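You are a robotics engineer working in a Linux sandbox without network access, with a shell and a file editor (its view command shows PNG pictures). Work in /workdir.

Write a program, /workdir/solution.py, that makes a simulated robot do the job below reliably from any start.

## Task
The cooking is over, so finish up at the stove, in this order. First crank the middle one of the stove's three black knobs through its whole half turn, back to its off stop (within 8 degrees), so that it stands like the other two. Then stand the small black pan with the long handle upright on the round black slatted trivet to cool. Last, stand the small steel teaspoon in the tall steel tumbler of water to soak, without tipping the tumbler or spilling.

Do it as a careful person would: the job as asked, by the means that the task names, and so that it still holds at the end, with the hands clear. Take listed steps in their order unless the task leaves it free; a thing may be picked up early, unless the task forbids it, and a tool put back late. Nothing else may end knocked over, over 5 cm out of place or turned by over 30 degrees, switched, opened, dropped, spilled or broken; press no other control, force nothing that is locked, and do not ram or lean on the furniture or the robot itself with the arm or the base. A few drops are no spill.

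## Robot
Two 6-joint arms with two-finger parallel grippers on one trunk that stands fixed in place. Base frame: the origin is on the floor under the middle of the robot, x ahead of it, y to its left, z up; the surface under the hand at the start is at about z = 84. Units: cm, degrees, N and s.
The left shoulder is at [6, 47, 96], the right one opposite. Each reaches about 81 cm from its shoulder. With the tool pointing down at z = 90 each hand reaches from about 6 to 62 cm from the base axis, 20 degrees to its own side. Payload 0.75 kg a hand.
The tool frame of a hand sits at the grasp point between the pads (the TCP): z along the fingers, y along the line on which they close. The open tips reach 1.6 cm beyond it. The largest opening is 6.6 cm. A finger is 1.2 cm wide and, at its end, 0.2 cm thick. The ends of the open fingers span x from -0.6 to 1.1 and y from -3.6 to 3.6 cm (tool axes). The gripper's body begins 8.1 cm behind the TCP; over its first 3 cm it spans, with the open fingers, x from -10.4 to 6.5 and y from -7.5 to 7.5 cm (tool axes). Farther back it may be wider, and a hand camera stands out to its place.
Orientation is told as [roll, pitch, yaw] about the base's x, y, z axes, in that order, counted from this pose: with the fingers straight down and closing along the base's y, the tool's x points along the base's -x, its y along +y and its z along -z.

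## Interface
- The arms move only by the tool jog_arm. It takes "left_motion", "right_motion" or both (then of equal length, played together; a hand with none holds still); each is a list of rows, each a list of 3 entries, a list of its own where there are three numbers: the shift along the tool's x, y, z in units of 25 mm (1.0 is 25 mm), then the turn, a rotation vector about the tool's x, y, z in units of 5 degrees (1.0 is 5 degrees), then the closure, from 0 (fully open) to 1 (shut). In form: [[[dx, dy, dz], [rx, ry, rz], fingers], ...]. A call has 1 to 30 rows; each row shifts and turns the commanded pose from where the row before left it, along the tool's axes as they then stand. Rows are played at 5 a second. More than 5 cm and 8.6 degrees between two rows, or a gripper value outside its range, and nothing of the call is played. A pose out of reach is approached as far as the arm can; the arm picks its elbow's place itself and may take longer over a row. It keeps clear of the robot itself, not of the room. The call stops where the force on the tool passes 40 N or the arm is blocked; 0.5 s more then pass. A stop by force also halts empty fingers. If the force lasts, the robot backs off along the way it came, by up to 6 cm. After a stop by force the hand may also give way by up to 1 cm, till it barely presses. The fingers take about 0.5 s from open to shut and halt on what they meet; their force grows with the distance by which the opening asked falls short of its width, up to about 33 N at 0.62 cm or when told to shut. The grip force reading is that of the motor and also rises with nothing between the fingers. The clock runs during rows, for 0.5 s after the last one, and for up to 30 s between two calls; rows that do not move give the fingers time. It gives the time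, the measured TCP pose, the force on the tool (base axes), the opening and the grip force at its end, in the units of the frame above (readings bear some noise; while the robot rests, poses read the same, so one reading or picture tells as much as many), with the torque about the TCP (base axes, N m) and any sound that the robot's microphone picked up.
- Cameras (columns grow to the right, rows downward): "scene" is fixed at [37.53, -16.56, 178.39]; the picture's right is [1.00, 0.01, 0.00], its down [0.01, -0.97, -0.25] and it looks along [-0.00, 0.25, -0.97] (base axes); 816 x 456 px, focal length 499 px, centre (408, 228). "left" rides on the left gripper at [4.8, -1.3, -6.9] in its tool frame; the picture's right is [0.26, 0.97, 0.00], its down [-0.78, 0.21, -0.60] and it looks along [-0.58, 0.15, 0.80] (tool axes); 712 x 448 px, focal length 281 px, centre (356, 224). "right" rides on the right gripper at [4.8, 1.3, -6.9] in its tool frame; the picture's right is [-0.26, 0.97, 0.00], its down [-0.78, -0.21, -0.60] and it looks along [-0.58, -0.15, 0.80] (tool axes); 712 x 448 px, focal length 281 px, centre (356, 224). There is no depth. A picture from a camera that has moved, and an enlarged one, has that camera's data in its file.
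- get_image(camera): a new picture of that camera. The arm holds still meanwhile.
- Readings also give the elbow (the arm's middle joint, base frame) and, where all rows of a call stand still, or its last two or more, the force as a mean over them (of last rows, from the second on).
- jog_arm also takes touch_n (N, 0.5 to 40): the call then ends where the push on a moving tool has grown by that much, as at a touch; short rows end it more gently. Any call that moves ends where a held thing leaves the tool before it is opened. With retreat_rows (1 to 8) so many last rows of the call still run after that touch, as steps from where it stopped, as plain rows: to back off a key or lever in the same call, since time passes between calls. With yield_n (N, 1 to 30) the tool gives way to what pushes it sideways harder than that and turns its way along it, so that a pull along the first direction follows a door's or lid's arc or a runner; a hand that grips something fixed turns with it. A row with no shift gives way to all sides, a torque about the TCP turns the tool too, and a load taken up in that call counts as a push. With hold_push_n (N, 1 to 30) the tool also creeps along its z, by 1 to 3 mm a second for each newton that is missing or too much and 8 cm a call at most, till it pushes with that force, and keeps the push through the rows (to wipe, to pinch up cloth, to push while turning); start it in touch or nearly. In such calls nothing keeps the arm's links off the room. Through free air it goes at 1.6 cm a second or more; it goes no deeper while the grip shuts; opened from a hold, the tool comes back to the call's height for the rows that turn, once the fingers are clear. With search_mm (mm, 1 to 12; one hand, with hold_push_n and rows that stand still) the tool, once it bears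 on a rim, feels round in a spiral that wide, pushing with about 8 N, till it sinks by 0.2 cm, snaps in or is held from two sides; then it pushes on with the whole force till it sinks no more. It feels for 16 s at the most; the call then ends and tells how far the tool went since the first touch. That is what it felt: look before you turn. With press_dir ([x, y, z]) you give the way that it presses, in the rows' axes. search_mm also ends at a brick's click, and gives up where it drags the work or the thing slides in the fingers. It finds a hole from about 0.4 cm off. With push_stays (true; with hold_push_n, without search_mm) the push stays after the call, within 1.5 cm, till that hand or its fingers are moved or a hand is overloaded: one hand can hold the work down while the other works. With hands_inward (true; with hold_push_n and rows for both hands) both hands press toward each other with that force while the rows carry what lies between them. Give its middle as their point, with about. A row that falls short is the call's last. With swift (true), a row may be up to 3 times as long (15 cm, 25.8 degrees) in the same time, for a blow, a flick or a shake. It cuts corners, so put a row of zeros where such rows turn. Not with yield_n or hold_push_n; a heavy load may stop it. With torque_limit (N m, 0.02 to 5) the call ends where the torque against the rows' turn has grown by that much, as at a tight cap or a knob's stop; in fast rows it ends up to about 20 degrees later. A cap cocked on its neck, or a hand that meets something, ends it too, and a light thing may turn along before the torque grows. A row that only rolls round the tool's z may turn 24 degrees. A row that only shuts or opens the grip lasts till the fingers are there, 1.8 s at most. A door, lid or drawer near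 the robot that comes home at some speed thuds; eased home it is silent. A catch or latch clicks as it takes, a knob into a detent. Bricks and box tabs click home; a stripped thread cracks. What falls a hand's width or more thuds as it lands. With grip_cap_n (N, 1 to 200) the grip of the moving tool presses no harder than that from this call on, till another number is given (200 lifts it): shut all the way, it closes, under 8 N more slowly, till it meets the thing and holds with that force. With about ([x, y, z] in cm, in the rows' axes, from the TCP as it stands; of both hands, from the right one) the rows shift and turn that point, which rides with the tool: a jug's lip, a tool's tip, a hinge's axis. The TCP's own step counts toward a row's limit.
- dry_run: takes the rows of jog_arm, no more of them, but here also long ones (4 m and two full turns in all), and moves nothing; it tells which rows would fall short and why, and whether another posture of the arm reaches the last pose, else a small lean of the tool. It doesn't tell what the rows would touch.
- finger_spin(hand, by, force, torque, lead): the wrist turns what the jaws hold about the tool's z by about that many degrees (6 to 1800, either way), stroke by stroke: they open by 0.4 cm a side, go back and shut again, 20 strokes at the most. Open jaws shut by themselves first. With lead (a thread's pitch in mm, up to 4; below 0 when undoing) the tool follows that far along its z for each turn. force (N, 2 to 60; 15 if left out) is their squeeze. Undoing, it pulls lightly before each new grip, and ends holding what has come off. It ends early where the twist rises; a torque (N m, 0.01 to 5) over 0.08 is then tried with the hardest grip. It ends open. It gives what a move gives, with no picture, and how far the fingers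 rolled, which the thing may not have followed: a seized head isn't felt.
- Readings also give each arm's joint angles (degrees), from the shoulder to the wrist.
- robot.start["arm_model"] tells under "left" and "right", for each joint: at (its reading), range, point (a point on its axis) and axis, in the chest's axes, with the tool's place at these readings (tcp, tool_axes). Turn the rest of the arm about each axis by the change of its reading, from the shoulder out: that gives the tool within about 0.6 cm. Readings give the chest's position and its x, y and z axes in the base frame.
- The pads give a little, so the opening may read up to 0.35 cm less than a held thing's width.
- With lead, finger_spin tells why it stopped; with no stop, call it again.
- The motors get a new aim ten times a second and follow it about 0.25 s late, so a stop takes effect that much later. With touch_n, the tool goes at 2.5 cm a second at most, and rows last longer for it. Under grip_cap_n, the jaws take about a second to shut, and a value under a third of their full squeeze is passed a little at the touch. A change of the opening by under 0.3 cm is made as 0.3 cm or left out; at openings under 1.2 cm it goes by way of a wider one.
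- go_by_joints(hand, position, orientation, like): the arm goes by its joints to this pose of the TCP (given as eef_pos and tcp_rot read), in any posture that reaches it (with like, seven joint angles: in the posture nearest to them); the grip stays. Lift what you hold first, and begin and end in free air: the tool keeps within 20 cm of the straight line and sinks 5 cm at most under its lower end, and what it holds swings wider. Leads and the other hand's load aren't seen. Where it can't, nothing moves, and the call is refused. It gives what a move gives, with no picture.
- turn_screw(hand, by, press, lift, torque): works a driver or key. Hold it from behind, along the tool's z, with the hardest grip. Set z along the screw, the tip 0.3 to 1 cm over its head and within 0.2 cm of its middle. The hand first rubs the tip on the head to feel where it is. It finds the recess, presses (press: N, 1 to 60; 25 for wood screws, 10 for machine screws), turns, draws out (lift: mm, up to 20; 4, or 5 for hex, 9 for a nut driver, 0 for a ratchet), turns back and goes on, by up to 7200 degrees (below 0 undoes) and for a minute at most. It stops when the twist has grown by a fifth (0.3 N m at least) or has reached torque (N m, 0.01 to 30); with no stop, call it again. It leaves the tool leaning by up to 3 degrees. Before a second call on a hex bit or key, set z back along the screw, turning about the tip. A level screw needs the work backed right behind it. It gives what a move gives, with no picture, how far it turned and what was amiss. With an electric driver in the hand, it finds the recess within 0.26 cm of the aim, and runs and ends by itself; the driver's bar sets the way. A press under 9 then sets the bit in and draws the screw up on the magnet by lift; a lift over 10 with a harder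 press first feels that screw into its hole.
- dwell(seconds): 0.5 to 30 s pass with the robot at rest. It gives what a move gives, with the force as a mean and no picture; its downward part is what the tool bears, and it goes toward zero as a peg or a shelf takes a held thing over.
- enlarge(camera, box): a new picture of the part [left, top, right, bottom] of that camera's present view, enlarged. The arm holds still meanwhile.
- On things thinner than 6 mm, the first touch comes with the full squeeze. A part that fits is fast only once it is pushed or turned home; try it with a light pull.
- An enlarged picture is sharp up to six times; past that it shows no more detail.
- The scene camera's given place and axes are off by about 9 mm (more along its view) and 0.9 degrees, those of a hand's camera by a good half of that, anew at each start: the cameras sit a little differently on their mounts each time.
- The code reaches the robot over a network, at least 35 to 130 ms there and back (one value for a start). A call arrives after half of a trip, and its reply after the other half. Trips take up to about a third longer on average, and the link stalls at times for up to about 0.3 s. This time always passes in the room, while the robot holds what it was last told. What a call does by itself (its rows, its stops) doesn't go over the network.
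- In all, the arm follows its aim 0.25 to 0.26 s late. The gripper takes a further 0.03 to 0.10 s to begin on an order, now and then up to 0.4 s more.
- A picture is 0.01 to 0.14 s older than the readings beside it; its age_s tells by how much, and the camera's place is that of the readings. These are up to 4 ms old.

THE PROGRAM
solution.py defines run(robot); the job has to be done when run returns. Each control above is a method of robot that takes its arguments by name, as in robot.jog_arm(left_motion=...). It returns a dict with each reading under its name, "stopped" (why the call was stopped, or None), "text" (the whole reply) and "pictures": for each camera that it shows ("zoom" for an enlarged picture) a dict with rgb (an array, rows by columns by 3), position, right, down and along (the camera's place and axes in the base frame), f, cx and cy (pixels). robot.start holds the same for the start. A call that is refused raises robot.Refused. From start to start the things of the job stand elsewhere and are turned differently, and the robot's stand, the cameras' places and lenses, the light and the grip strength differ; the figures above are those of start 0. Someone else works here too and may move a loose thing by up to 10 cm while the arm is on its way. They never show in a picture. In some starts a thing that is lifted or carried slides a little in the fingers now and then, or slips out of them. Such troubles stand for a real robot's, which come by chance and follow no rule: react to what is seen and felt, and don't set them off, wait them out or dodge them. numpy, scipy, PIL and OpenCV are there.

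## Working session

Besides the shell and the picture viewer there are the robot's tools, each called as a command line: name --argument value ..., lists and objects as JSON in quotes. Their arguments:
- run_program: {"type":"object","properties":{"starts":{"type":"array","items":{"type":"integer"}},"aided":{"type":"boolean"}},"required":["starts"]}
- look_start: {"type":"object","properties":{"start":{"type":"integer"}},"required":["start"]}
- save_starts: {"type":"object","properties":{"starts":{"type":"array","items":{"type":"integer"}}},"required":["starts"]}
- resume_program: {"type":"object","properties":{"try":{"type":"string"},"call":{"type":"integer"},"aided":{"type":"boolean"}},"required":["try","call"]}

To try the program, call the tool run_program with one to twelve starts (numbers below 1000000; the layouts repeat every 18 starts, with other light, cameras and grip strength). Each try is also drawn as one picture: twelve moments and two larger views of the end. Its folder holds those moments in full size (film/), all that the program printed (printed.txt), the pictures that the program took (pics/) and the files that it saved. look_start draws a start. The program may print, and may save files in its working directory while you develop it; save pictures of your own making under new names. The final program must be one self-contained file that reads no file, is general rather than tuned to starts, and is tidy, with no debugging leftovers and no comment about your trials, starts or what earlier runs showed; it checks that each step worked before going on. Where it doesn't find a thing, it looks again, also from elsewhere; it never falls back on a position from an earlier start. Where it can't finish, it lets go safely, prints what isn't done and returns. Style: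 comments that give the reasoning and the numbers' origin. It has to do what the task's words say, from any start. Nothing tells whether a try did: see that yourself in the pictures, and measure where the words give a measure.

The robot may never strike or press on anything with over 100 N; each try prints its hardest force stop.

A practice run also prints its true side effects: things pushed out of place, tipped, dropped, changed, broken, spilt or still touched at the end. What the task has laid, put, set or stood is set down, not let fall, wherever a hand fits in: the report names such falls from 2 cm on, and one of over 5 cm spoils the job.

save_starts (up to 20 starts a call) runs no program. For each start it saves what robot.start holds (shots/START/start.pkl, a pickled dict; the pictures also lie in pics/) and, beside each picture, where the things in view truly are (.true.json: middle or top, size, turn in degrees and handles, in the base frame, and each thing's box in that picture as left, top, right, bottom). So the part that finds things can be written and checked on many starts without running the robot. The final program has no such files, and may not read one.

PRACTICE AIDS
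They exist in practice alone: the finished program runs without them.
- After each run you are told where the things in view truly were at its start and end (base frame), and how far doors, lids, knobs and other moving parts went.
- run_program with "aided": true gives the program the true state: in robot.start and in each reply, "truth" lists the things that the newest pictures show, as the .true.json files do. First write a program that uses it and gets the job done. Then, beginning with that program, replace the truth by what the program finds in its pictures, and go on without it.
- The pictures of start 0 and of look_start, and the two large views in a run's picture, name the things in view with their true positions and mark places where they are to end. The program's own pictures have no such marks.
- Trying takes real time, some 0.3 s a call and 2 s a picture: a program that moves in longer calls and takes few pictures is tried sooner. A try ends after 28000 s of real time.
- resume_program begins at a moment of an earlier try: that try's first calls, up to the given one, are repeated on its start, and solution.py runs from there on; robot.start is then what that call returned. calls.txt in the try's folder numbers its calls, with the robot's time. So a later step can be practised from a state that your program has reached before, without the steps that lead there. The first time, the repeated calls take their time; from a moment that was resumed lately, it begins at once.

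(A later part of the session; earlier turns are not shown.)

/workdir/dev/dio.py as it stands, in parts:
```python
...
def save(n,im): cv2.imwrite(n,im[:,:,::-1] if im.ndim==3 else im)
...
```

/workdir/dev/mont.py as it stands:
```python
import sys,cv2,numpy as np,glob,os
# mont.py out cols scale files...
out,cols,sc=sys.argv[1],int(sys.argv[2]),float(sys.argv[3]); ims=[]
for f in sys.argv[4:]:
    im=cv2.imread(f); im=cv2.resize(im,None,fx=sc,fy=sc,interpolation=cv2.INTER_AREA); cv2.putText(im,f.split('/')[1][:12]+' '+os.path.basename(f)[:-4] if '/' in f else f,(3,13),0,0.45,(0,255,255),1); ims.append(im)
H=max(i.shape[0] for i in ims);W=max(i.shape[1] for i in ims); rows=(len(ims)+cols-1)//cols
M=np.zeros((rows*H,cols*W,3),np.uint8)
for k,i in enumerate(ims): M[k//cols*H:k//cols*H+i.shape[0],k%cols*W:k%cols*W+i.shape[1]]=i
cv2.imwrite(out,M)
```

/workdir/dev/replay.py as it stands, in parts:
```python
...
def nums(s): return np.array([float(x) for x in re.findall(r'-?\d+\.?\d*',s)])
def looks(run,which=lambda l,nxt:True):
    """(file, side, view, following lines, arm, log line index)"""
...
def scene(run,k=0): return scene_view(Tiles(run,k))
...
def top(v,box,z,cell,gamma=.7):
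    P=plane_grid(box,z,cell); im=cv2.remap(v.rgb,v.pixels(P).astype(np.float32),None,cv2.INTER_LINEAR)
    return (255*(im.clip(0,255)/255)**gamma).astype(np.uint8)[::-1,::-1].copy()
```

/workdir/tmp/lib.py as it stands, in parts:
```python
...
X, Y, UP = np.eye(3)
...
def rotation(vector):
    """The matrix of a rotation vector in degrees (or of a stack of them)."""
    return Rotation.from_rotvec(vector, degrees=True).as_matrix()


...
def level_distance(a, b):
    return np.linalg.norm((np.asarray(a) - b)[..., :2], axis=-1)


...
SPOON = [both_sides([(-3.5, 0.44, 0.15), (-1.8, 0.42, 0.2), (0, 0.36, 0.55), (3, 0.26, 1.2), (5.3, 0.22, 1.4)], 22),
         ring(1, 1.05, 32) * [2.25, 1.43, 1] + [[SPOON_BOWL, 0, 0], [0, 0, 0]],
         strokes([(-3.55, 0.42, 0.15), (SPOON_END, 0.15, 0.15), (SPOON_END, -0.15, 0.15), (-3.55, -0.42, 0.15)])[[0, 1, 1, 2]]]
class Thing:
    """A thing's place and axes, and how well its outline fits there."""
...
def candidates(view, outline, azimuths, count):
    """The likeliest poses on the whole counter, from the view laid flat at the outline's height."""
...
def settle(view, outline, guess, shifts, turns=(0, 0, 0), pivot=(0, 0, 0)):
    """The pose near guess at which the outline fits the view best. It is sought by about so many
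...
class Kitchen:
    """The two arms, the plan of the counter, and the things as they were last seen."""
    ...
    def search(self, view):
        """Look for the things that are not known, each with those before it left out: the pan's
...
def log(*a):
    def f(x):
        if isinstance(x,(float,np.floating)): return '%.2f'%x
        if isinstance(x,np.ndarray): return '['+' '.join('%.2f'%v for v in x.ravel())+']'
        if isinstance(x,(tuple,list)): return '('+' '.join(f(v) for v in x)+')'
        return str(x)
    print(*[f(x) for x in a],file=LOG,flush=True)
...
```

run_program --starts '[19,24,31,32,33,20,22,23]' --aided true

```text
start 19: the program ran to its end; ended at 619 s after 404 calls; force stops 0; side effects: none; picture: runs/025_start19/film.png
truly, at the start (base frame, cm): middle gas knob middle [72.7, 17.4, 88.9], turned to 180.0 degrees (shut 0.0, open 180.0); small black tempering pan middle [42.0, 3.2, 87.3], turned -90.0 degrees; trivet top [38.0, 33.0, 85.8], turned -90.0 degrees; teaspoon middle [55.0, 0.0, 84.7], turned -90.0 degrees; trivet middle [38.0, 33.0, 84.9], turned -90.0 degrees; steel tumbler middle [44.0, -12.0, 89.2], turned -90.0 degrees; kitchen scale middle [40.0, -37.0, 84.9], turned -86.0 degrees; pot tongs handle middle [66.0, 45.9, 85.3], turned to -6.0 degrees (shut -6.0, open 35.0); lighter plunger middle [60.1, 1.4, 85.0], slid to -0.0 (shut 0.0, open 1.4); steel pot tongs middle [63.6, 47.2, 85.6], turned 151.0 degrees; left gas knob middle [72.7, 28.3, 88.9], turned to -0.0 degrees (shut 0.0, open 180.0); kitchen scale tare button middle [31.8, -43.1, 85.9], slid to -0.0 (shut 0.0, open 0.2)
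truly, at the end (base frame, cm): middle gas knob middle [72.7, 17.4, 88.9], turned to 0.1 degrees (shut 0.0, open 180.0); small black tempering pan middle [43.1, 33.8, 89.1], turned 3.0 degrees; trivet top [38.0, 33.0, 85.8], turned -90.0 degrees; teaspoon middle [41.8, 5.8, 84.7], turned 20.0 degrees; tumbler top [44.0, -12.0, 84.4], turned -90.0 degrees; trivet middle [38.0, 33.0, 84.9], turned -90.0 degrees; kitchen scale tare button middle [31.8, -43.1, 85.9], slid to -0.0 (shut 0.0, open 0.2); steel tumbler middle [44.0, -12.0, 89.2], turned -90.0 degrees; kitchen scale middle [40.0, -37.0, 84.9], turned -86.0 degrees
truly, parts that move: middle gas knob turns from 0 (shut) to 180 (open) degrees: 180 at the start, -0 to 180 on the way, 0.1 at the end; pot tongs handle turns from -6 (shut) to 35 (open) degrees: -6 at the start, -6 to -6 on the way, -6 at the end; lighter plunger slides from 0 (shut) to 14 (open) mm: -0 at the start, -0 to -0 on the way, -0 at the end; left gas knob turns from 0 (shut) to 180 (open) degrees: -0 at the start, -0 to -0 on the way, -0 at the end; kitchen scale tare button slides from 0 (shut) to 2 (open) mm: -0 at the start, -0 to -0 on the way, -0 at the end; right gas knob turns from 0 (shut) to 180 (open) degrees: -0 at the start, -0 to -0 on the way, -0 at the end
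Not done: stand the teaspoon in the tumbler. Troubles: the spoon cannot be reached safely; the spoon is nowhere to be seen.

start 24: the program ran to its end; ended at 295 s after 172 calls; force stops 0; side effects: none; picture: runs/025_start24/film.png
truly, at the start (base frame, cm): middle gas knob middle [72.7, 12.4, 88.9], turned to 180.0 degrees (shut 0.0, open 180.0); small black tempering pan middle [42.0, -1.7, 87.3], turned -90.0 degrees; trivet top [38.0, 28.0, 85.8], turned -90.0 degrees; teaspoon middle [55.0, -5.0, 84.7], turned -90.0 degrees; steel tumbler middle [44.0, -17.0, 89.2], turned -90.0 degrees; trivet middle [38.0, 28.0, 84.9], turned -90.0 degrees; lighter plunger middle [60.1, -3.6, 85.0], slid to -0.0 (shut 0.0, open 1.4); kitchen scale middle [40.0, -42.0, 84.9], turned -86.0 degrees; steel gas lighter middle [68.0, -5.5, 84.9], turned 166.0 degrees; left gas knob middle [72.7, 23.3, 88.9], turned to -0.0 degrees (shut 0.0, open 180.0); pot tongs handle middle [66.0, 40.9, 85.3], turned to -6.0 degrees (shut -6.0, open 35.0); steel pot tongs middle [63.6, 42.2, 85.6], turned 151.0 degrees; kitchen scale tare button middle [31.8, -48.1, 85.9], slid to -0.0 (shut 0.0, open 0.2); right gas knob middle [72.7, 1.2, 88.9], turned to -0.0 degrees (shut 0.0, open 180.0); tall steel besan tin lid middle [65.0, -40.0, 96.5], turned -90.0 degrees
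truly, at the end (base frame, cm): middle gas knob middle [72.7, 12.4, 88.9], turned to -0.0 degrees (shut 0.0, open 180.0); small black tempering pan middle [41.5, 26.9, 89.1], turned -2.0 degrees; trivet top [38.0, 28.0, 85.8], turned -90.0 degrees; teaspoon middle [45.6, -16.3, 90.9], turned 173.0 degrees; tumbler top [44.0, -17.0, 84.4], turned -91.0 degrees; trivet middle [38.0, 28.0, 84.9], turned -90.0 degrees; steel tumbler middle [44.0, -17.0, 89.2], turned -91.0 degrees; kitchen scale tare button middle [31.8, -48.1, 85.9], slid to -0.0 (shut 0.0, open 0.2); kitchen scale middle [40.0, -42.0, 84.9], turned -86.0 degrees
truly, parts that move: middle gas knob turns from 0 (shut) to 180 (open) degrees: 180 at the start, -0 to 180 on the way, -0 at the end; lighter plunger slides from 0 (shut) to 14 (open) mm: -0 at the start, -0 to -0 on the way, -0 at the end; left gas knob turns from 0 (shut) to 180 (open) degrees: -0 at the start, -0 to -0 on the way, -0 at the end; pot tongs handle turns from -6 (shut) to 35 (open) degrees: -6 at the start, -6 to -6 on the way, -6 at the end; kitchen scale tare button slides from 0 (shut) to 2 (open) mm: -0 at the start, -0 to -0 on the way, -0 at the end; right gas knob turns from 0 (shut) to 180 (open) degrees: -0 at the start, -0 to -0 on the way, -0 at the end
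All done.

start 31: the program ran to its end; ended at 314 s after 184 calls; force stops 0; side effects: none; picture: runs/025_start31/film.png
truly, at the start (base frame, cm): middle gas knob middle [72.7, 17.4, 88.9], turned to 180.0 degrees (shut 0.0, open 180.0); small black tempering pan middle [42.0, 3.3, 87.3], turned -90.0 degrees; trivet top [38.0, 33.0, 85.8], turned -90.0 degrees; teaspoon middle [55.0, 0.0, 84.7], turned -90.0 degrees; steel tumbler middle [44.0, -12.0, 89.2], turned -90.0 degrees; trivet middle [38.0, 33.0, 84.9], turned -90.0 degrees; pot tongs handle middle [66.0, 45.9, 85.3], turned to -6.0 degrees (shut -6.0, open 35.0); steel pot tongs middle [63.6, 47.2, 85.6], turned 151.0 degrees; lighter plunger middle [60.1, 1.4, 85.0], slid to -0.0 (shut 0.0, open 1.4); kitchen scale middle [40.0, -37.0, 84.9], turned -86.0 degrees; left gas knob middle [72.7, 28.3, 88.9], turned to -0.0 degrees (shut 0.0, open 180.0); steel gas lighter middle [68.0, -0.5, 84.9], turned 166.0 degrees; kitchen scale tare button middle [31.8, -43.1, 85.9], slid to -0.0 (shut 0.0, open 0.2); tall steel besan tin lid middle [65.0, -35.0, 96.5], turned -90.0 degrees; wooden spoon middle [83.3, 37.2, 102.8], turned -116.0 degrees; steel almond bowl middle [56.5, 68.5, 86.0], turned -90.0 degrees
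truly, at the end (base frame, cm): middle gas knob middle [72.7, 17.4, 88.9], turned to -0.0 degrees (shut 0.0, open 180.0); small black tempering pan middle [42.1, 32.9, 89.1], turned 0.0 degrees; trivet top [38.0, 33.0, 85.8], turned -90.0 degrees; teaspoon middle [45.9, -11.8, 91.0], turned -176.0 degrees; tumbler top [44.0, -12.0, 84.4], turned -90.0 degrees; trivet middle [38.0, 33.0, 84.9], turned -90.0 degrees; steel tumbler middle [44.0, -12.0, 89.2], turned -90.0 degrees; kitchen scale tare button middle [31.8, -43.1, 85.9], slid to -0.0 (shut 0.0, open 0.2); kitchen scale middle [40.0, -37.0, 84.9], turned -86.0 degrees
truly, parts that move: middle gas knob turns from 0 (shut) to 180 (open) degrees: 180 at the start, -0 to 180 on the way, -0 at the end; pot tongs handle turns from -6 (shut) to 35 (open) degrees: -6 at the start, -6 to -6 on the way, -6 at the end; lighter plunger slides from 0 (shut) to 14 (open) mm: -0 at the start, -0 to -0 on the way, -0 at the end; left gas knob turns from 0 (shut) to 180 (open) degrees: -0 at the start, -0 to -0 on the way, -0 at the end; kitchen scale tare button slides from 0 (shut) to 2 (open) mm: -0 at the start, -0 to -0 on the way, -0 at the end; right gas knob turns from 0 (shut) to 180 (open) degrees: -0 at the start, -0 to -0 on the way, -0 at the end
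All done.

start 32: the program ran to its end; ended at 305 s after 178 calls; force stops 0; side effects: none; picture: runs/025_start32/film.png
truly, at the start (base frame, cm): middle gas knob middle [77.7, 17.4, 88.9], turned to 180.0 degrees (shut 0.0, open 180.0); small black tempering pan middle [47.0, 3.3, 87.3], turned -90.0 degrees; trivet top [43.0, 33.0, 85.8], turned -90.0 degrees; teaspoon middle [60.0, 0.0, 84.7], turned -90.0 degrees; tumbler top [49.0, -12.0, 84.4], turned -90.0 degrees; steel tumbler middle [49.0, -12.0, 89.2], turned -90.0 degrees; trivet middle [43.0, 33.0, 84.9], turned -90.0 degrees; kitchen scale middle [45.0, -37.0, 84.9], turned -86.0 degrees; kitchen scale tare button middle [36.8, -43.1, 85.9], slid to -0.0 (shut 0.0, open 0.2); lighter plunger middle [65.1, 1.4, 85.0], slid to -0.0 (shut 0.0, open 1.4)
truly, at the end (base frame, cm): middle gas knob middle [77.7, 17.4, 88.9], turned to -0.0 degrees (shut 0.0, open 180.0); small black tempering pan middle [46.0, 32.8, 89.1], turned 1.0 degrees; trivet top [43.0, 33.0, 85.8], turned -90.0 degrees; teaspoon middle [50.7, -12.2, 90.9], turned 174.0 degrees; tumbler top [49.0, -12.0, 84.4], turned -90.0 degrees; trivet middle [43.0, 33.0, 84.9], turned -90.0 degrees; kitchen scale tare button middle [36.8, -43.1, 85.9], slid to -0.0 (shut 0.0, open 0.2); steel tumbler middle [49.0, -12.0, 89.2], turned -90.0 degrees; kitchen scale middle [45.0, -37.0, 84.9], turned -86.0 degrees
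truly, parts that move: middle gas knob turns from 0 (shut) to 180 (open) degrees: 180 at the start, -0 to 180 on the way, -0 at the end; kitchen scale tare button slides from 0 (shut) to 2 (open) mm: -0 at the start, -0 to -0 on the way, -0 at the end; lighter plunger slides from 0 (shut) to 14 (open) mm: -0 at the start, -0 to -0 on the way, -0 at the end; left gas knob turns from 0 (shut) to 180 (open) degrees: -0 at the start, -0 to -0 on the way, -0 at the end; right gas knob turns from 0 (shut) to 180 (open) degrees: -0 at the start, -0 to -0 on the way, -0 at the end; top drawer slides from 0 (shut) to 475 (open) mm: 0 at the start, 0 to 0 on the way, 0 at the end; pot tongs handle turns from -6 (shut) to 35 (open) degrees: -6 at the start, -6 to -6 on the way, -6 at the end
All done.

start 33: the program ran to its end; ended at 531 s after 350 calls; force stops 0; side effects: none; picture: runs/025_start33/film.png
truly, at the start (base frame, cm): middle gas knob middle [72.7, 12.4, 88.9], turned to 180.0 degrees (shut 0.0, open 180.0); small black tempering pan middle [42.0, -1.8, 87.3], turned -90.0 degrees; trivet top [38.0, 28.0, 85.8], turned -90.0 degrees; teaspoon middle [55.0, -5.0, 84.7], turned -90.0 degrees; tumbler top [44.0, -17.0, 84.4], turned -90.0 degrees; steel tumbler middle [44.0, -17.0, 89.2], turned -90.0 degrees; trivet middle [38.0, 28.0, 84.9], turned -90.0 degrees; lighter plunger middle [60.1, -3.6, 85.0], slid to -0.0 (shut 0.0, open 1.4); kitchen scale middle [40.0, -42.0, 84.9], turned -86.0 degrees; kitchen scale tare button middle [31.8, -48.1, 85.9], slid to -0.0 (shut 0.0, open 0.2)
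truly, at the end (base frame, cm): middle gas knob middle [72.7, 12.4, 88.9], turned to 0.0 degrees (shut 0.0, open 180.0); small black tempering pan middle [43.2, 28.3, 89.1], turned -2.0 degrees; trivet top [38.0, 28.0, 85.8], turned -90.0 degrees; teaspoon middle [42.1, 3.9, 84.7], turned 19.0 degrees; tumbler top [44.0, -17.0, 84.4], turned -90.0 degrees; trivet middle [38.0, 28.0, 84.9], turned -90.0 degrees; steel tumbler middle [44.0, -17.0, 89.2], turned -90.0 degrees; kitchen scale tare button middle [31.8, -48.1, 85.9], slid to -0.0 (shut 0.0, open 0.2); kitchen scale middle [40.0, -42.0, 84.9], turned -86.0 degrees
truly, parts that move: middle gas knob turns from 0 (shut) to 180 (open) degrees: 180 at the start, -0 to 180 on the way, 0 at the end; lighter plunger slides from 0 (shut) to 14 (open) mm: -0 at the start, -0 to -0 on the way, -0 at the end; kitchen scale tare button slides from 0 (shut) to 2 (open) mm: -0 at the start, -0 to -0 on the way, -0 at the end; left gas knob turns from 0 (shut) to 180 (open) degrees: -0 at the start, -0 to -0 on the way, -0 at the end; pot tongs handle turns from -6 (shut) to 35 (open) degrees: -6 at the start, -6 to -6 on the way, -6 at the end; right gas knob turns from 0 (shut) to 180 (open) degrees: -0 at the start, -0 to -0 on the way, -0 at the end; top drawer slides from 0 (shut) to 475 (open) mm: 0 at the start, 0 to 0 on the way, 0 at the end; left cupboard door turns from 0 (shut) to 108 (open) degrees: 0 at the start, 0 to 0 on the way, 0 at the end
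Not done: stand the teaspoon in the tumbler. Troubles: the pan has slipped in the fingers; the spoon is no longer where it was seen; the spoon is nowhere to be seen.

start 20: the program ran to its end; ended at 287 s after 170 calls; force stops 0; side effects: none; picture: runs/025_start20/film.png
truly, at the start (base frame, cm): middle gas knob middle [72.7, 17.4, 88.9], turned to 180.0 degrees (shut 0.0, open 180.0); small black tempering pan middle [42.0, 3.3, 87.3], turned -90.0 degrees; trivet top [38.0, 33.0, 85.8], turned -90.0 degrees; teaspoon middle [55.0, 0.0, 84.7], turned -90.0 degrees; tumbler top [44.0, -12.0, 84.4], turned -90.0 degrees; steel tumbler middle [44.0, -12.0, 89.2], turned -90.0 degrees; trivet middle [38.0, 33.0, 84.9], turned -90.0 degrees; kitchen scale middle [40.0, -37.0, 84.9], turned -86.0 degrees; lighter plunger middle [60.1, 1.4, 85.0], slid to -0.0 (shut 0.0, open 1.4); kitchen scale tare button middle [31.8, -43.1, 85.9], slid to -0.0 (shut 0.0, open 0.2); steel gas lighter middle [68.0, -0.5, 84.9], turned 166.0 degrees; tall steel besan tin lid middle [65.0, -35.0, 96.5], turned -90.0 degrees; tall steel besan tin middle [65.0, -35.0, 90.5], turned -90.0 degrees; right gas knob middle [72.7, 6.2, 88.9], turned to -0.0 degrees (shut 0.0, open 180.0)
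truly, at the end (base frame, cm): middle gas knob middle [72.7, 17.4, 88.9], turned to -0.0 degrees (shut 0.0, open 180.0); small black tempering pan middle [42.0, 32.8, 89.1], turned 1.0 degrees; trivet top [38.0, 33.0, 85.8], turned -90.0 degrees; teaspoon middle [46.0, -11.6, 91.1], turned -178.0 degrees; tumbler top [44.0, -12.0, 84.4], turned -90.0 degrees; trivet middle [38.0, 33.0, 84.9], turned -90.0 degrees; steel tumbler middle [44.0, -12.0, 89.2], turned -90.0 degrees; kitchen scale tare button middle [31.8, -43.1, 85.9], slid to -0.0 (shut 0.0, open 0.2); kitchen scale middle [40.0, -37.0, 84.9], turned -86.0 degrees
truly, parts that move: middle gas knob turns from 0 (shut) to 180 (open) degrees: 180 at the start, -0 to 180 on the way, -0 at the end; lighter plunger slides from 0 (shut) to 14 (open) mm: -0 at the start, -0 to -0 on the way, -0 at the end; kitchen scale tare button slides from 0 (shut) to 2 (open) mm: -0 at the start, -0 to -0 on the way, -0 at the end; right gas knob turns from 0 (shut) to 180 (open) degrees: -0 at the start, -0 to -0 on the way, -0 at the end; left gas knob turns from 0 (shut) to 180 (open) degrees: -0 at the start, -0 to -0 on the way, -0 at the end; pot tongs handle turns from -6 (shut) to 35 (open) degrees: -6 at the start, -6 to -6 on the way, -6 at the end
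All done.

start 22: the program ran to its end; ended at 504 s after 317 calls; force stops 0; side effects: none; picture: runs/025_start22/film.png
truly, at the start (base frame, cm): middle gas knob middle [72.7, 12.4, 88.9], turned to 180.0 degrees (shut 0.0, open 180.0); small black tempering pan middle [42.0, -1.7, 87.3], turned -90.0 degrees; trivet top [38.0, 28.0, 85.8], turned -90.0 degrees; teaspoon middle [55.0, -5.0, 84.7], turned -90.0 degrees; tumbler top [44.0, -17.0, 84.4], turned -90.0 degrees; trivet middle [38.0, 28.0, 84.9], turned -90.0 degrees; steel tumbler middle [44.0, -17.0, 89.2], turned -90.0 degrees; lighter plunger middle [60.1, -3.6, 85.0], slid to -0.0 (shut 0.0, open 1.4); steel gas lighter middle [68.0, -5.5, 84.9], turned 166.0 degrees; left gas knob middle [72.7, 23.3, 88.9], turned to -0.0 degrees (shut 0.0, open 180.0); kitchen scale middle [40.0, -42.0, 84.9], turned -86.0 degrees; pot tongs handle middle [66.0, 40.9, 85.3], turned to -6.0 degrees (shut -6.0, open 35.0); steel pot tongs middle [63.6, 42.2, 85.6], turned 151.0 degrees; right gas knob middle [72.7, 1.2, 88.9], turned to -0.0 degrees (shut 0.0, open 180.0)
truly, at the end (base frame, cm): middle gas knob middle [72.7, 12.4, 88.9], turned to 0.0 degrees (shut 0.0, open 180.0); small black tempering pan middle [42.0, 27.6, 89.1], turned 0.0 degrees; trivet top [38.0, 28.0, 85.8], turned -90.0 degrees; teaspoon middle [41.8, 3.5, 84.7], turned 21.0 degrees; tumbler top [44.0, -17.0, 84.4], turned -90.0 degrees; trivet middle [38.0, 28.0, 84.9], turned -90.0 degrees; steel tumbler middle [44.0, -17.0, 89.2], turned -90.0 degrees; kitchen scale middle [40.0, -42.0, 84.9], turned -86.0 degrees
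truly, parts that move: middle gas knob turns from 0 (shut) to 180 (open) degrees: 180 at the start, -0 to 180 on the way, 0 at the end; lighter plunger slides from 0 (shut) to 14 (open) mm: -0 at the start, -0 to -0 on the way, -0 at the end; left gas knob turns from 0 (shut) to 180 (open) degrees: -0 at the start, -0 to -0 on the way, -0 at the end; pot tongs handle turns from -6 (shut) to 35 (open) degrees: -6 at the start, -6 to -6 on the way, -6 at the end; right gas knob turns from 0 (shut) to 180 (open) degrees: -0 at the start, -0 to -0 on the way, -0 at the end; kitchen scale tare button slides from 0 (shut) to 2 (open) mm: -0 at the start, -0 to -0 on the way, -0 at the end
Not done: stand the teaspoon in the tumbler. Troubles: the spoon is no longer where it was seen.

start 23: the program ran to its end; ended at 283 s after 171 calls; force stops 0; side effects: none; picture: runs/025_start23/film.png
truly, at the start (base frame, cm): middle gas knob middle [72.7, 12.4, 88.9], turned to 180.0 degrees (shut 0.0, open 180.0); small black tempering pan middle [42.0, -1.8, 87.3], turned -90.0 degrees; trivet top [38.0, 28.0, 85.8], turned -90.0 degrees; teaspoon middle [55.0, -5.0, 84.7], turned -90.0 degrees; steel tumbler middle [44.0, -17.0, 89.2], turned -90.0 degrees; trivet middle [38.0, 28.0, 84.9], turned -90.0 degrees; lighter plunger middle [60.1, -3.6, 85.0], slid to -0.0 (shut 0.0, open 1.4); kitchen scale middle [40.0, -42.0, 84.9], turned -86.0 degrees; kitchen scale tare button middle [31.8, -48.1, 85.9], slid to -0.0 (shut 0.0, open 0.2); steel gas lighter middle [68.0, -5.5, 84.9], turned 166.0 degrees; tall steel besan tin lid middle [65.0, -40.0, 96.5], turned -90.0 degrees; tall steel besan tin middle [65.0, -40.0, 90.5], turned -90.0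 degrees
truly, at the end (base frame, cm): middle gas knob middle [72.7, 12.4, 88.9], turned to -0.0 degrees (shut 0.0, open 180.0); small black tempering pan middle [41.5, 28.1, 89.1], turned 2.0 degrees; trivet top [38.0, 28.0, 85.8], turned -90.0 degrees; teaspoon middle [45.9, -16.5, 91.0], turned 169.0 degrees; tumbler top [44.0, -17.0, 84.4], turned -90.0 degrees; trivet middle [38.0, 28.0, 84.9], turned -90.0 degrees; steel tumbler middle [44.0, -17.0, 89.2], turned -90.0 degrees; kitchen scale tare button middle [31.8, -48.1, 85.9], slid to -0.0 (shut 0.0, open 0.2); kitchen scale middle [40.0, -42.0, 84.9], turned -86.0 degrees
truly, parts that move: middle gas knob turns from 0 (shut) to 180 (open) degrees: 180 at the start, -0 to 180 on the way, -0 at the end; lighter plunger slides from 0 (shut) to 14 (open) mm: -0 at the start, -0 to -0 on the way, -0 at the end; kitchen scale tare button slides from 0 (shut) to 2 (open) mm: -0 at the start, -0 to -0 on the way, -0 at the end; left gas knob turns from 0 (shut) to 180 (open) degrees: -0 at the start, -0 to -0 on the way, -0 at the end; pot tongs handle turns from -6 (shut) to 35 (open) degrees: -6 at the start, -6 to -6 on the way, -6 at the end; right gas knob turns from 0 (shut) to 180 (open) degrees: -0 at the start, -0 to -0 on the way, -0 at the end
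All done.
```

```bash
cd /workdir; for s in 19 33 22; do echo "=== $s"; grep -v " move \| swing \|^handle\|fingers \[\|^knob \|inspect\|stroke\|turned\|^slide\| look " runs/025_start$s/log.txt | sed -n '/soak plan/,$p' | grep -B1 "^survey\|see spoon\|TROUBLE\|plan\|gripped\|^left T" | grep -v "^--" | sed 's/^survey.*(spoon/survey spoon/' | cut -c1-150 | head -34; done
```

```text
=== 19
soak plan [56.38 4.40 84.00] -89.76 2 right 0
lay plan 0.99 0.03 left (0 30 0 45) [40.61 5.91 84.00] 20.00 1.60
see spoon 0.86 [0.06 -0.12 -0.00] -88.87 4.21 T:spoon [55.0, 0.0, 84.7] yaw -90.0 tilt 0 z [84.0, 85.4]
see spoon 0.75 [0.03 0.09 0.01] -88.90 10.14 T:spoon [55.0, 0.0, 84.7] yaw -90.0 tilt 0 z [84.0, 85.4]
swung [-0.05 0.09 -0.06] T:spoon [51.3, -1.6, 84.7] yaw -46.0 tilt 5 z [83.9, 85.5]
see spoon 0.69 [-0.31 -0.03 0.00] -45.32 2.25 T:spoon [51.3, -1.6, 84.7] yaw -46.0 tilt 5 z [83.9, 85.5]
see spoon 0.76 [0.19 -0.19 0.00] -45.29 -1.21 T:spoon [51.3, -1.6, 84.7] yaw -46.0 tilt 5 z [83.9, 85.5]
spoon gripped 0.68 [0.13 -0.03 -0.04] T:spoon [51.3, -1.7, 84.7] yaw -46.0 tilt 5 z [83.9, 85.6]
laid 0.68 T:spoon [41.8, 5.8, 84.7] yaw 20.0 tilt 4 z [83.9, 85.6]
left T:spoon [41.8, 5.8, 84.7] yaw 20.0 tilt 5 z [83.9, 85.5]
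find (([27.00 11.06] 0.46) ([28.82 19.42] 0.42))
survey spoon None))
find (([76.42 -7.81] 0.60) ([77.90 -15.79] 0.58))
soak plan [76.42 -7.81 84.00] -103.03 2 right 0
TROUBLE the spoon cannot be reached safely
find ()
survey spoon None))
find (([76.37 -7.85] 0.60) ([77.94 -15.99] 0.56))
soak plan [76.37 -7.85 84.00] -103.02 2 right 0
TROUBLE the spoon cannot be reached safely
find ()
survey spoon None))
find (([76.65 -12.53] 0.55) ([76.34 -9.10] 0.54))
TROUBLE the spoon is nowhere to be seen
find ()
survey spoon None))
find (([76.25 -9.06] 0.59) ([62.09 -2.46] 0.53))
soak plan [76.25 -9.06 84.00] -88.69 2 right 0
TROUBLE the spoon cannot be reached safely
find (([68.28 0.79] 0.47))
survey spoon None))
find (([76.74 -12.60] 0.54) ([76.21 -9.11] 0.53))
TROUBLE the spoon is nowhere to be seen
find ()
=== 33
soak plan [54.82 -2.80 84.00] -87.67 2 right 0
lay plan 0.83 0.00 left (0 40 0 45) [39.10 1.62 84.00] 20.00 1.60
see spoon 0.76 [0.00 0.08 0.00] -87.75 5.53 T:spoon [55.0, -5.0, 84.7] yaw -90.0 tilt 0 z [84.0, 85.4]
see spoon 0.35 [0.25 1.07 0.02] -89.79 -21.72 T:spoon [47.7, -5.5, 84.7] yaw -85.0 tilt 18 z [83.6, 85.9]
TROUBLE the spoon is no longer where it was seen
find (([47.50 -3.13] 0.69) ([66.67 -6.07] 0.47))
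survey spoon ([47.50 -3.13 84.00] -85.09 0.69)))
soak plan [47.50 -3.13 84.00] -85.09 2 right 0
lay plan 0.52 0.03 left (0 30 0 15) [39.10 1.62 84.00] 20.00 1.60
see spoon 0.76 [0.22 -0.15 0.01] -83.21 17.79 T:spoon [47.7, -5.5, 84.7] yaw -85.0 tilt 18 z [83.6, 85.9]
see spoon 0.77 [0.24 -0.17 0.08] -82.98 28.74 T:spoon [47.7, -5.5, 84.7] yaw -85.0 tilt 18 z [83.6, 85.9]
swung [-0.03 0.06 -0.23] T:spoon [46.5, -5.8, 84.7] yaw -69.0 tilt 5 z [83.9, 85.5]
see spoon 0.70 [-0.14 0.38 0.00] -68.30 4.19 T:spoon [46.5, -5.8, 84.7] yaw -69.0 tilt 5 z [83.9, 85.5]
see spoon 0.76 [0.11 -0.15 0.00] -67.50 4.85 T:spoon [46.5, -5.8, 84.7] yaw -69.0 tilt 5 z [83.9, 85.5]
spoon gripped 0.70 [0.06 -0.11 -0.27] T:spoon [46.5, -5.8, 84.7] yaw -69.0 tilt 4 z [83.9, 85.5]
laid 0.70 T:spoon [42.1, 3.9, 84.7] yaw 19.0 tilt 3 z [83.9, 85.5]
left T:spoon [42.1, 3.9, 84.7] yaw 19.0 tilt 5 z [83.9, 85.5]
find (([60.91 -9.43] 0.49) ([66.67 -6.07] 0.47))
survey spoon None))
find (([66.41 6.54] 0.54) ([60.46 -9.29] 0.49))
TROUBLE the spoon is nowhere to be seen
find (([66.68 -6.06] 0.48) ([26.46 17.63] 0.45))
survey spoon None))
find (([66.38 6.57] 0.57) ([72.26 -21.68] 0.56))
TROUBLE the spoon is nowhere to be seen
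find (([66.68 -6.07] 0.48) ([60.93 -9.46] 0.47))
survey spoon None))
find (([72.29 -21.64] 0.55) ([60.52 -9.34] 0.54))
TROUBLE the spoon is nowhere to be seen
find (([26.58 12.03] 0.46) ([26.46 17.35] 0.45))
survey spoon None))
find (([72.28 -21.60] 0.54) ([60.51 -9.36] 0.53))
TROUBLE the spoon is nowhere to be seen
find (([66.67 -6.06] 0.47) ([26.63 10.85] 0.46))
=== 22
soak plan [55.93 -1.02 84.00] -89.84 2 right 0
lay plan 0.99 0.11 left (0 40 0 45) [40.00 3.58 84.00] 20.00 1.60
see spoon 0.84 [0.01 -0.11 0.00] -89.93 0.08 T:spoon [55.0, -5.0, 84.7] yaw -90.0 tilt 0 z [84.0, 85.4]
see spoon 0.90 [-0.03 -0.02 -0.00] -90.19 -0.71 T:spoon [55.0, -5.0, 84.7] yaw -90.0 tilt 0 z [84.0, 85.4]
swung [0.05 0.13 -0.00] T:spoon [51.0, -6.7, 84.7] yaw -50.0 tilt 5 z [83.9, 85.5]
see spoon 0.68 [-0.33 0.10 0.02] -50.59 4.10 T:spoon [51.0, -6.7, 84.7] yaw -50.0 tilt 5 z [83.9, 85.5]
see spoon 0.80 [0.13 -0.21 -0.00] -49.88 2.35 T:spoon [51.0, -6.7, 84.7] yaw -50.0 tilt 5 z [83.9, 85.5]
spoon gripped 0.67 [0.01 -0.15 0.14] T:spoon [50.9, -6.8, 84.7] yaw -49.0 tilt 3 z [83.9, 85.5]
laid 0.67 T:spoon [41.8, 3.6, 84.7] yaw 21.0 tilt 3 z [83.9, 85.5]
left T:spoon [41.8, 3.5, 84.7] yaw 21.0 tilt 5 z [83.9, 85.5]
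find (([67.84 -4.67] 0.52) ([61.43 -7.50] 0.49))
survey spoon None))
find (([61.86 -8.34] 0.60) ([61.37 -13.73] 0.52))
soak plan [61.86 -8.34 84.00] -93.73 2 right 0
lay plan 4.97 1.02 right (-1 -50 180 -15) [46.01 5.77 84.00] -160.00 10
see spoon 0.47 [0.64 0.31 -0.00] -95.85 -7.29 T:spoon [41.8, 3.5, 84.7] yaw 21.0 tilt 5 z [83.9, 85.5]
TROUBLE the spoon is no longer where it was seen
find (([67.86 -4.65] 0.52) ([63.56 -3.38] 0.45))
survey spoon None))
find (([61.88 -8.40] 0.61) ([61.35 -13.72] 0.54))
soak plan [61.88 -8.40 84.00] -93.79 2 right 0
lay plan 4.98 1.03 right (-1 -50 180 -15) [45.46 6.73 84.00] -140.00 10
see spoon 0.40 [0.17 0.23 0.11] -98.42 20.82 T:spoon [41.8, 3.5, 84.7] yaw 21.0 tilt 5 z [83.9, 85.5]
TROUBLE the spoon is no longer where it was seen
find (([67.85 -4.65] 0.52) ([61.43 -7.50] 0.50))
survey spoon None))
find (([61.89 -8.34] 0.60) ([61.28 -13.94] 0.54))
soak plan [61.89 -8.34 84.00] -93.83 2 right 0
lay plan 5.01 1.05 right (-1 -50 180 -15) [46.01 5.77 84.00] -160.00 10
see spoon 0.40 [0.15 0.11 0.13] -98.75 22.98 T:spoon [41.8, 3.5, 84.7] yaw 21.0 tilt 5 z [83.9, 85.5]
TROUBLE the spoon is no longer where it was seen
find (([67.86 -4.67] 0.51) ([63.53 -3.38] 0.45))
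survey spoon None))
find (([61.86 -8.31] 0.61) ([61.36 -13.68] 0.52))
```

```bash
cd /workdir && cat > tmp/ts.py <<'E'
import sys; sys.path[:0]=['dev','tmp']
from replay import *
from PIL import Image
lib.LOG=open('/dev/null','w')
ims=[]
for run in sys.argv[1:]:
    run='runs/'+run
    n=len(glob.glob(run+'/pics/*_zoom.png'))//4
    s=scene(run,n-1); K=Kitchen.__new__(Kitchen); K.pan=K.trivet=K.tumbler=K.spoon=K.last_spoon=None; v=copy.deepcopy(s); K.search(v)
    L=open(run+'/log.txt').read().split('\n'); g=nums([l for l in L if l.startswith('lay plan')][0].split(')')[1]); 
    if '33' in run: g=[39.1,1.6,84]
    t=settle(v,SPOON,Thing(g[:3],rotation(20*UP)),(.7,.7,0),(0,0,3)); print(run,t.fit,t.place,t.azimuth,[(c.place[:2].round(),round(c.azimuth)) for c in candidates(v,SPOON,range(0,360,5),30)])
    ims.append(top(s,(30,-8,56,18),84.5,0.06,1))
Image.fromarray(np.hstack(ims)).save('tmp/m.png')
E
python3 tmp/ts.py 025_start19 025_start33 025_start22 2>&1 | sed 's/array//g; s/[() ]\+/ /g' | cut -c1-500
```

```text
runs/025_start19 0.49285429669663633 [40.16 5.75 84. ] 19.27291985643009 [ [27., 11.] , 90 , [29., 6.] , 45 , [60., 51.] , -25 , [65., 48.] , 140 , [28., 17.] , -95 , [62., 50.] , 150 , [57., 52.] , -35 , [28., 19.] , -80 , [68., 1.] , 170 , [28., 35.] , 95 , [61., 7.] , 95 , [25., 27.] , -80 , [26., 13.] , 85 , [73., 39.] , -90 , [29., 15.] , 105 , [69., 13.] , -95 , [28., 27.] , -95 , [63., 22.] , 95 , [28., 37.] , -95 , [63., -2.] , -110 , [76., 44.] , -80 , [64., 2.] , -20 , [26., 17.] , -10
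runs/025_start33 0.4978865865380011 [38.98 1.36 84. ] 20.692457989331675 [ [27., 10.] , 95 , [26., 17.] , -90 , [27., 12.] , 100 , [63., 40.] , 140 , [24., 18.] , -80 , [58., 43.] , -25 , [67., -6.] , 170 , [61., 41.] , -25 , [61., -9.] , -85 , [59., 0.] , 95 , [ 61., -16.] , 95 , [66., 30.] , -85 , [62., -5.] , -20 , [70., 31.] , -80 , [26., 28.] , -90 , [27., 14.] , 100 , [70., 15.] , 85 , [26., 24.] , -90 , [61., 6.] , 85 , [61., 30.] , 90 , [ 53., -23.] , 100 , [74., 36.] , -80 , [ 28., -15.
runs/025_start22 0.6106286085321918 [39.83 3.03 84. ] 21.230717833190287 [ [64., 43.] , 140 , [62., 45.] , 150 , [27., 14.] , 95 , [60., 46.] , -25 , [68., -5.] , 165 , [27., 30.] , 95 , [64., -4.] , -20 , [61., 2.] , 95 , [62., -8.] , -90 , [26., 11.] , 90 , [40., 3.] , 20 , [72., 33.] , -80 , [76., 39.] , -80 , [57., 47.] , -20 , [62., 7.] , 85 , [25., 22.] , -80 , [ 61., -14.] , 90 , [71., 42.] , 155 , [68., 7.] , -95 , [27., 37.] , -95 , [ 54., -19.] , 95 , [73., 23.] , -70 , [27., 32.] , -9
```

View /workdir/tmp/m.png

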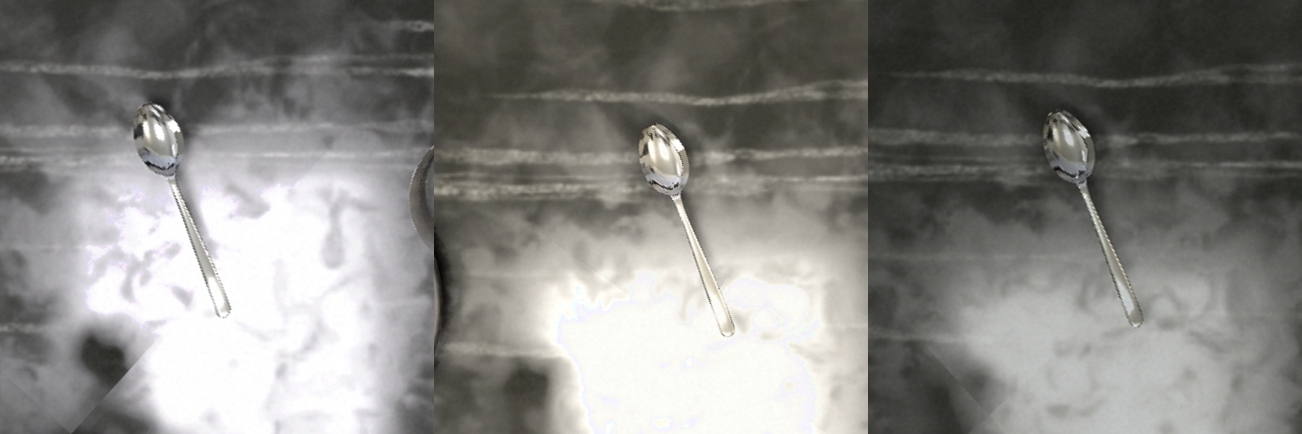

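```bash
cd /workdir && cat > tmp/th.py <<'E'
import sys; sys.path[:0]=['dev','tmp']
from replay import *
lib.LOG=open('/dev/null','w')
fs=[]
for run,g in (('025_start33',[38.98,1.36,84]),('025_start19',[40.16,5.75,84])):
    for f,h,v,L,A,i in looks('runs/'+run,lambda l,n:n.startswith('find'))[:4 if '33' in run else 2]:
        t=settle(v,SPOON,Thing(g,rotation(20*UP)),(.5,.5,0),(0,0,3)); c=candidates(v,SPOON,range(0,360,5),30)
        print(f,round(t.fit,2),[k for k,x in enumerate(c) if level_distance(x.place,t.place)<2],file=sys.stderr); fs.append(f)
print(*fs)
E
python3 dev/mont.py tmp/m.png 3 0.65 $(python3 tmp/th.py)
```

```text
runs/025_start33/pics/212_left.png 0.11 []
runs/025_start33/pics/220_right.png 0.1 []
runs/025_start33/pics/224_left.png 0.56 []
runs/025_start33/pics/228_right.png 0.11 []
runs/025_start19/pics/177_left.png 0.33 []
runs/025_start19/pics/185_right.png 0.01 []
```

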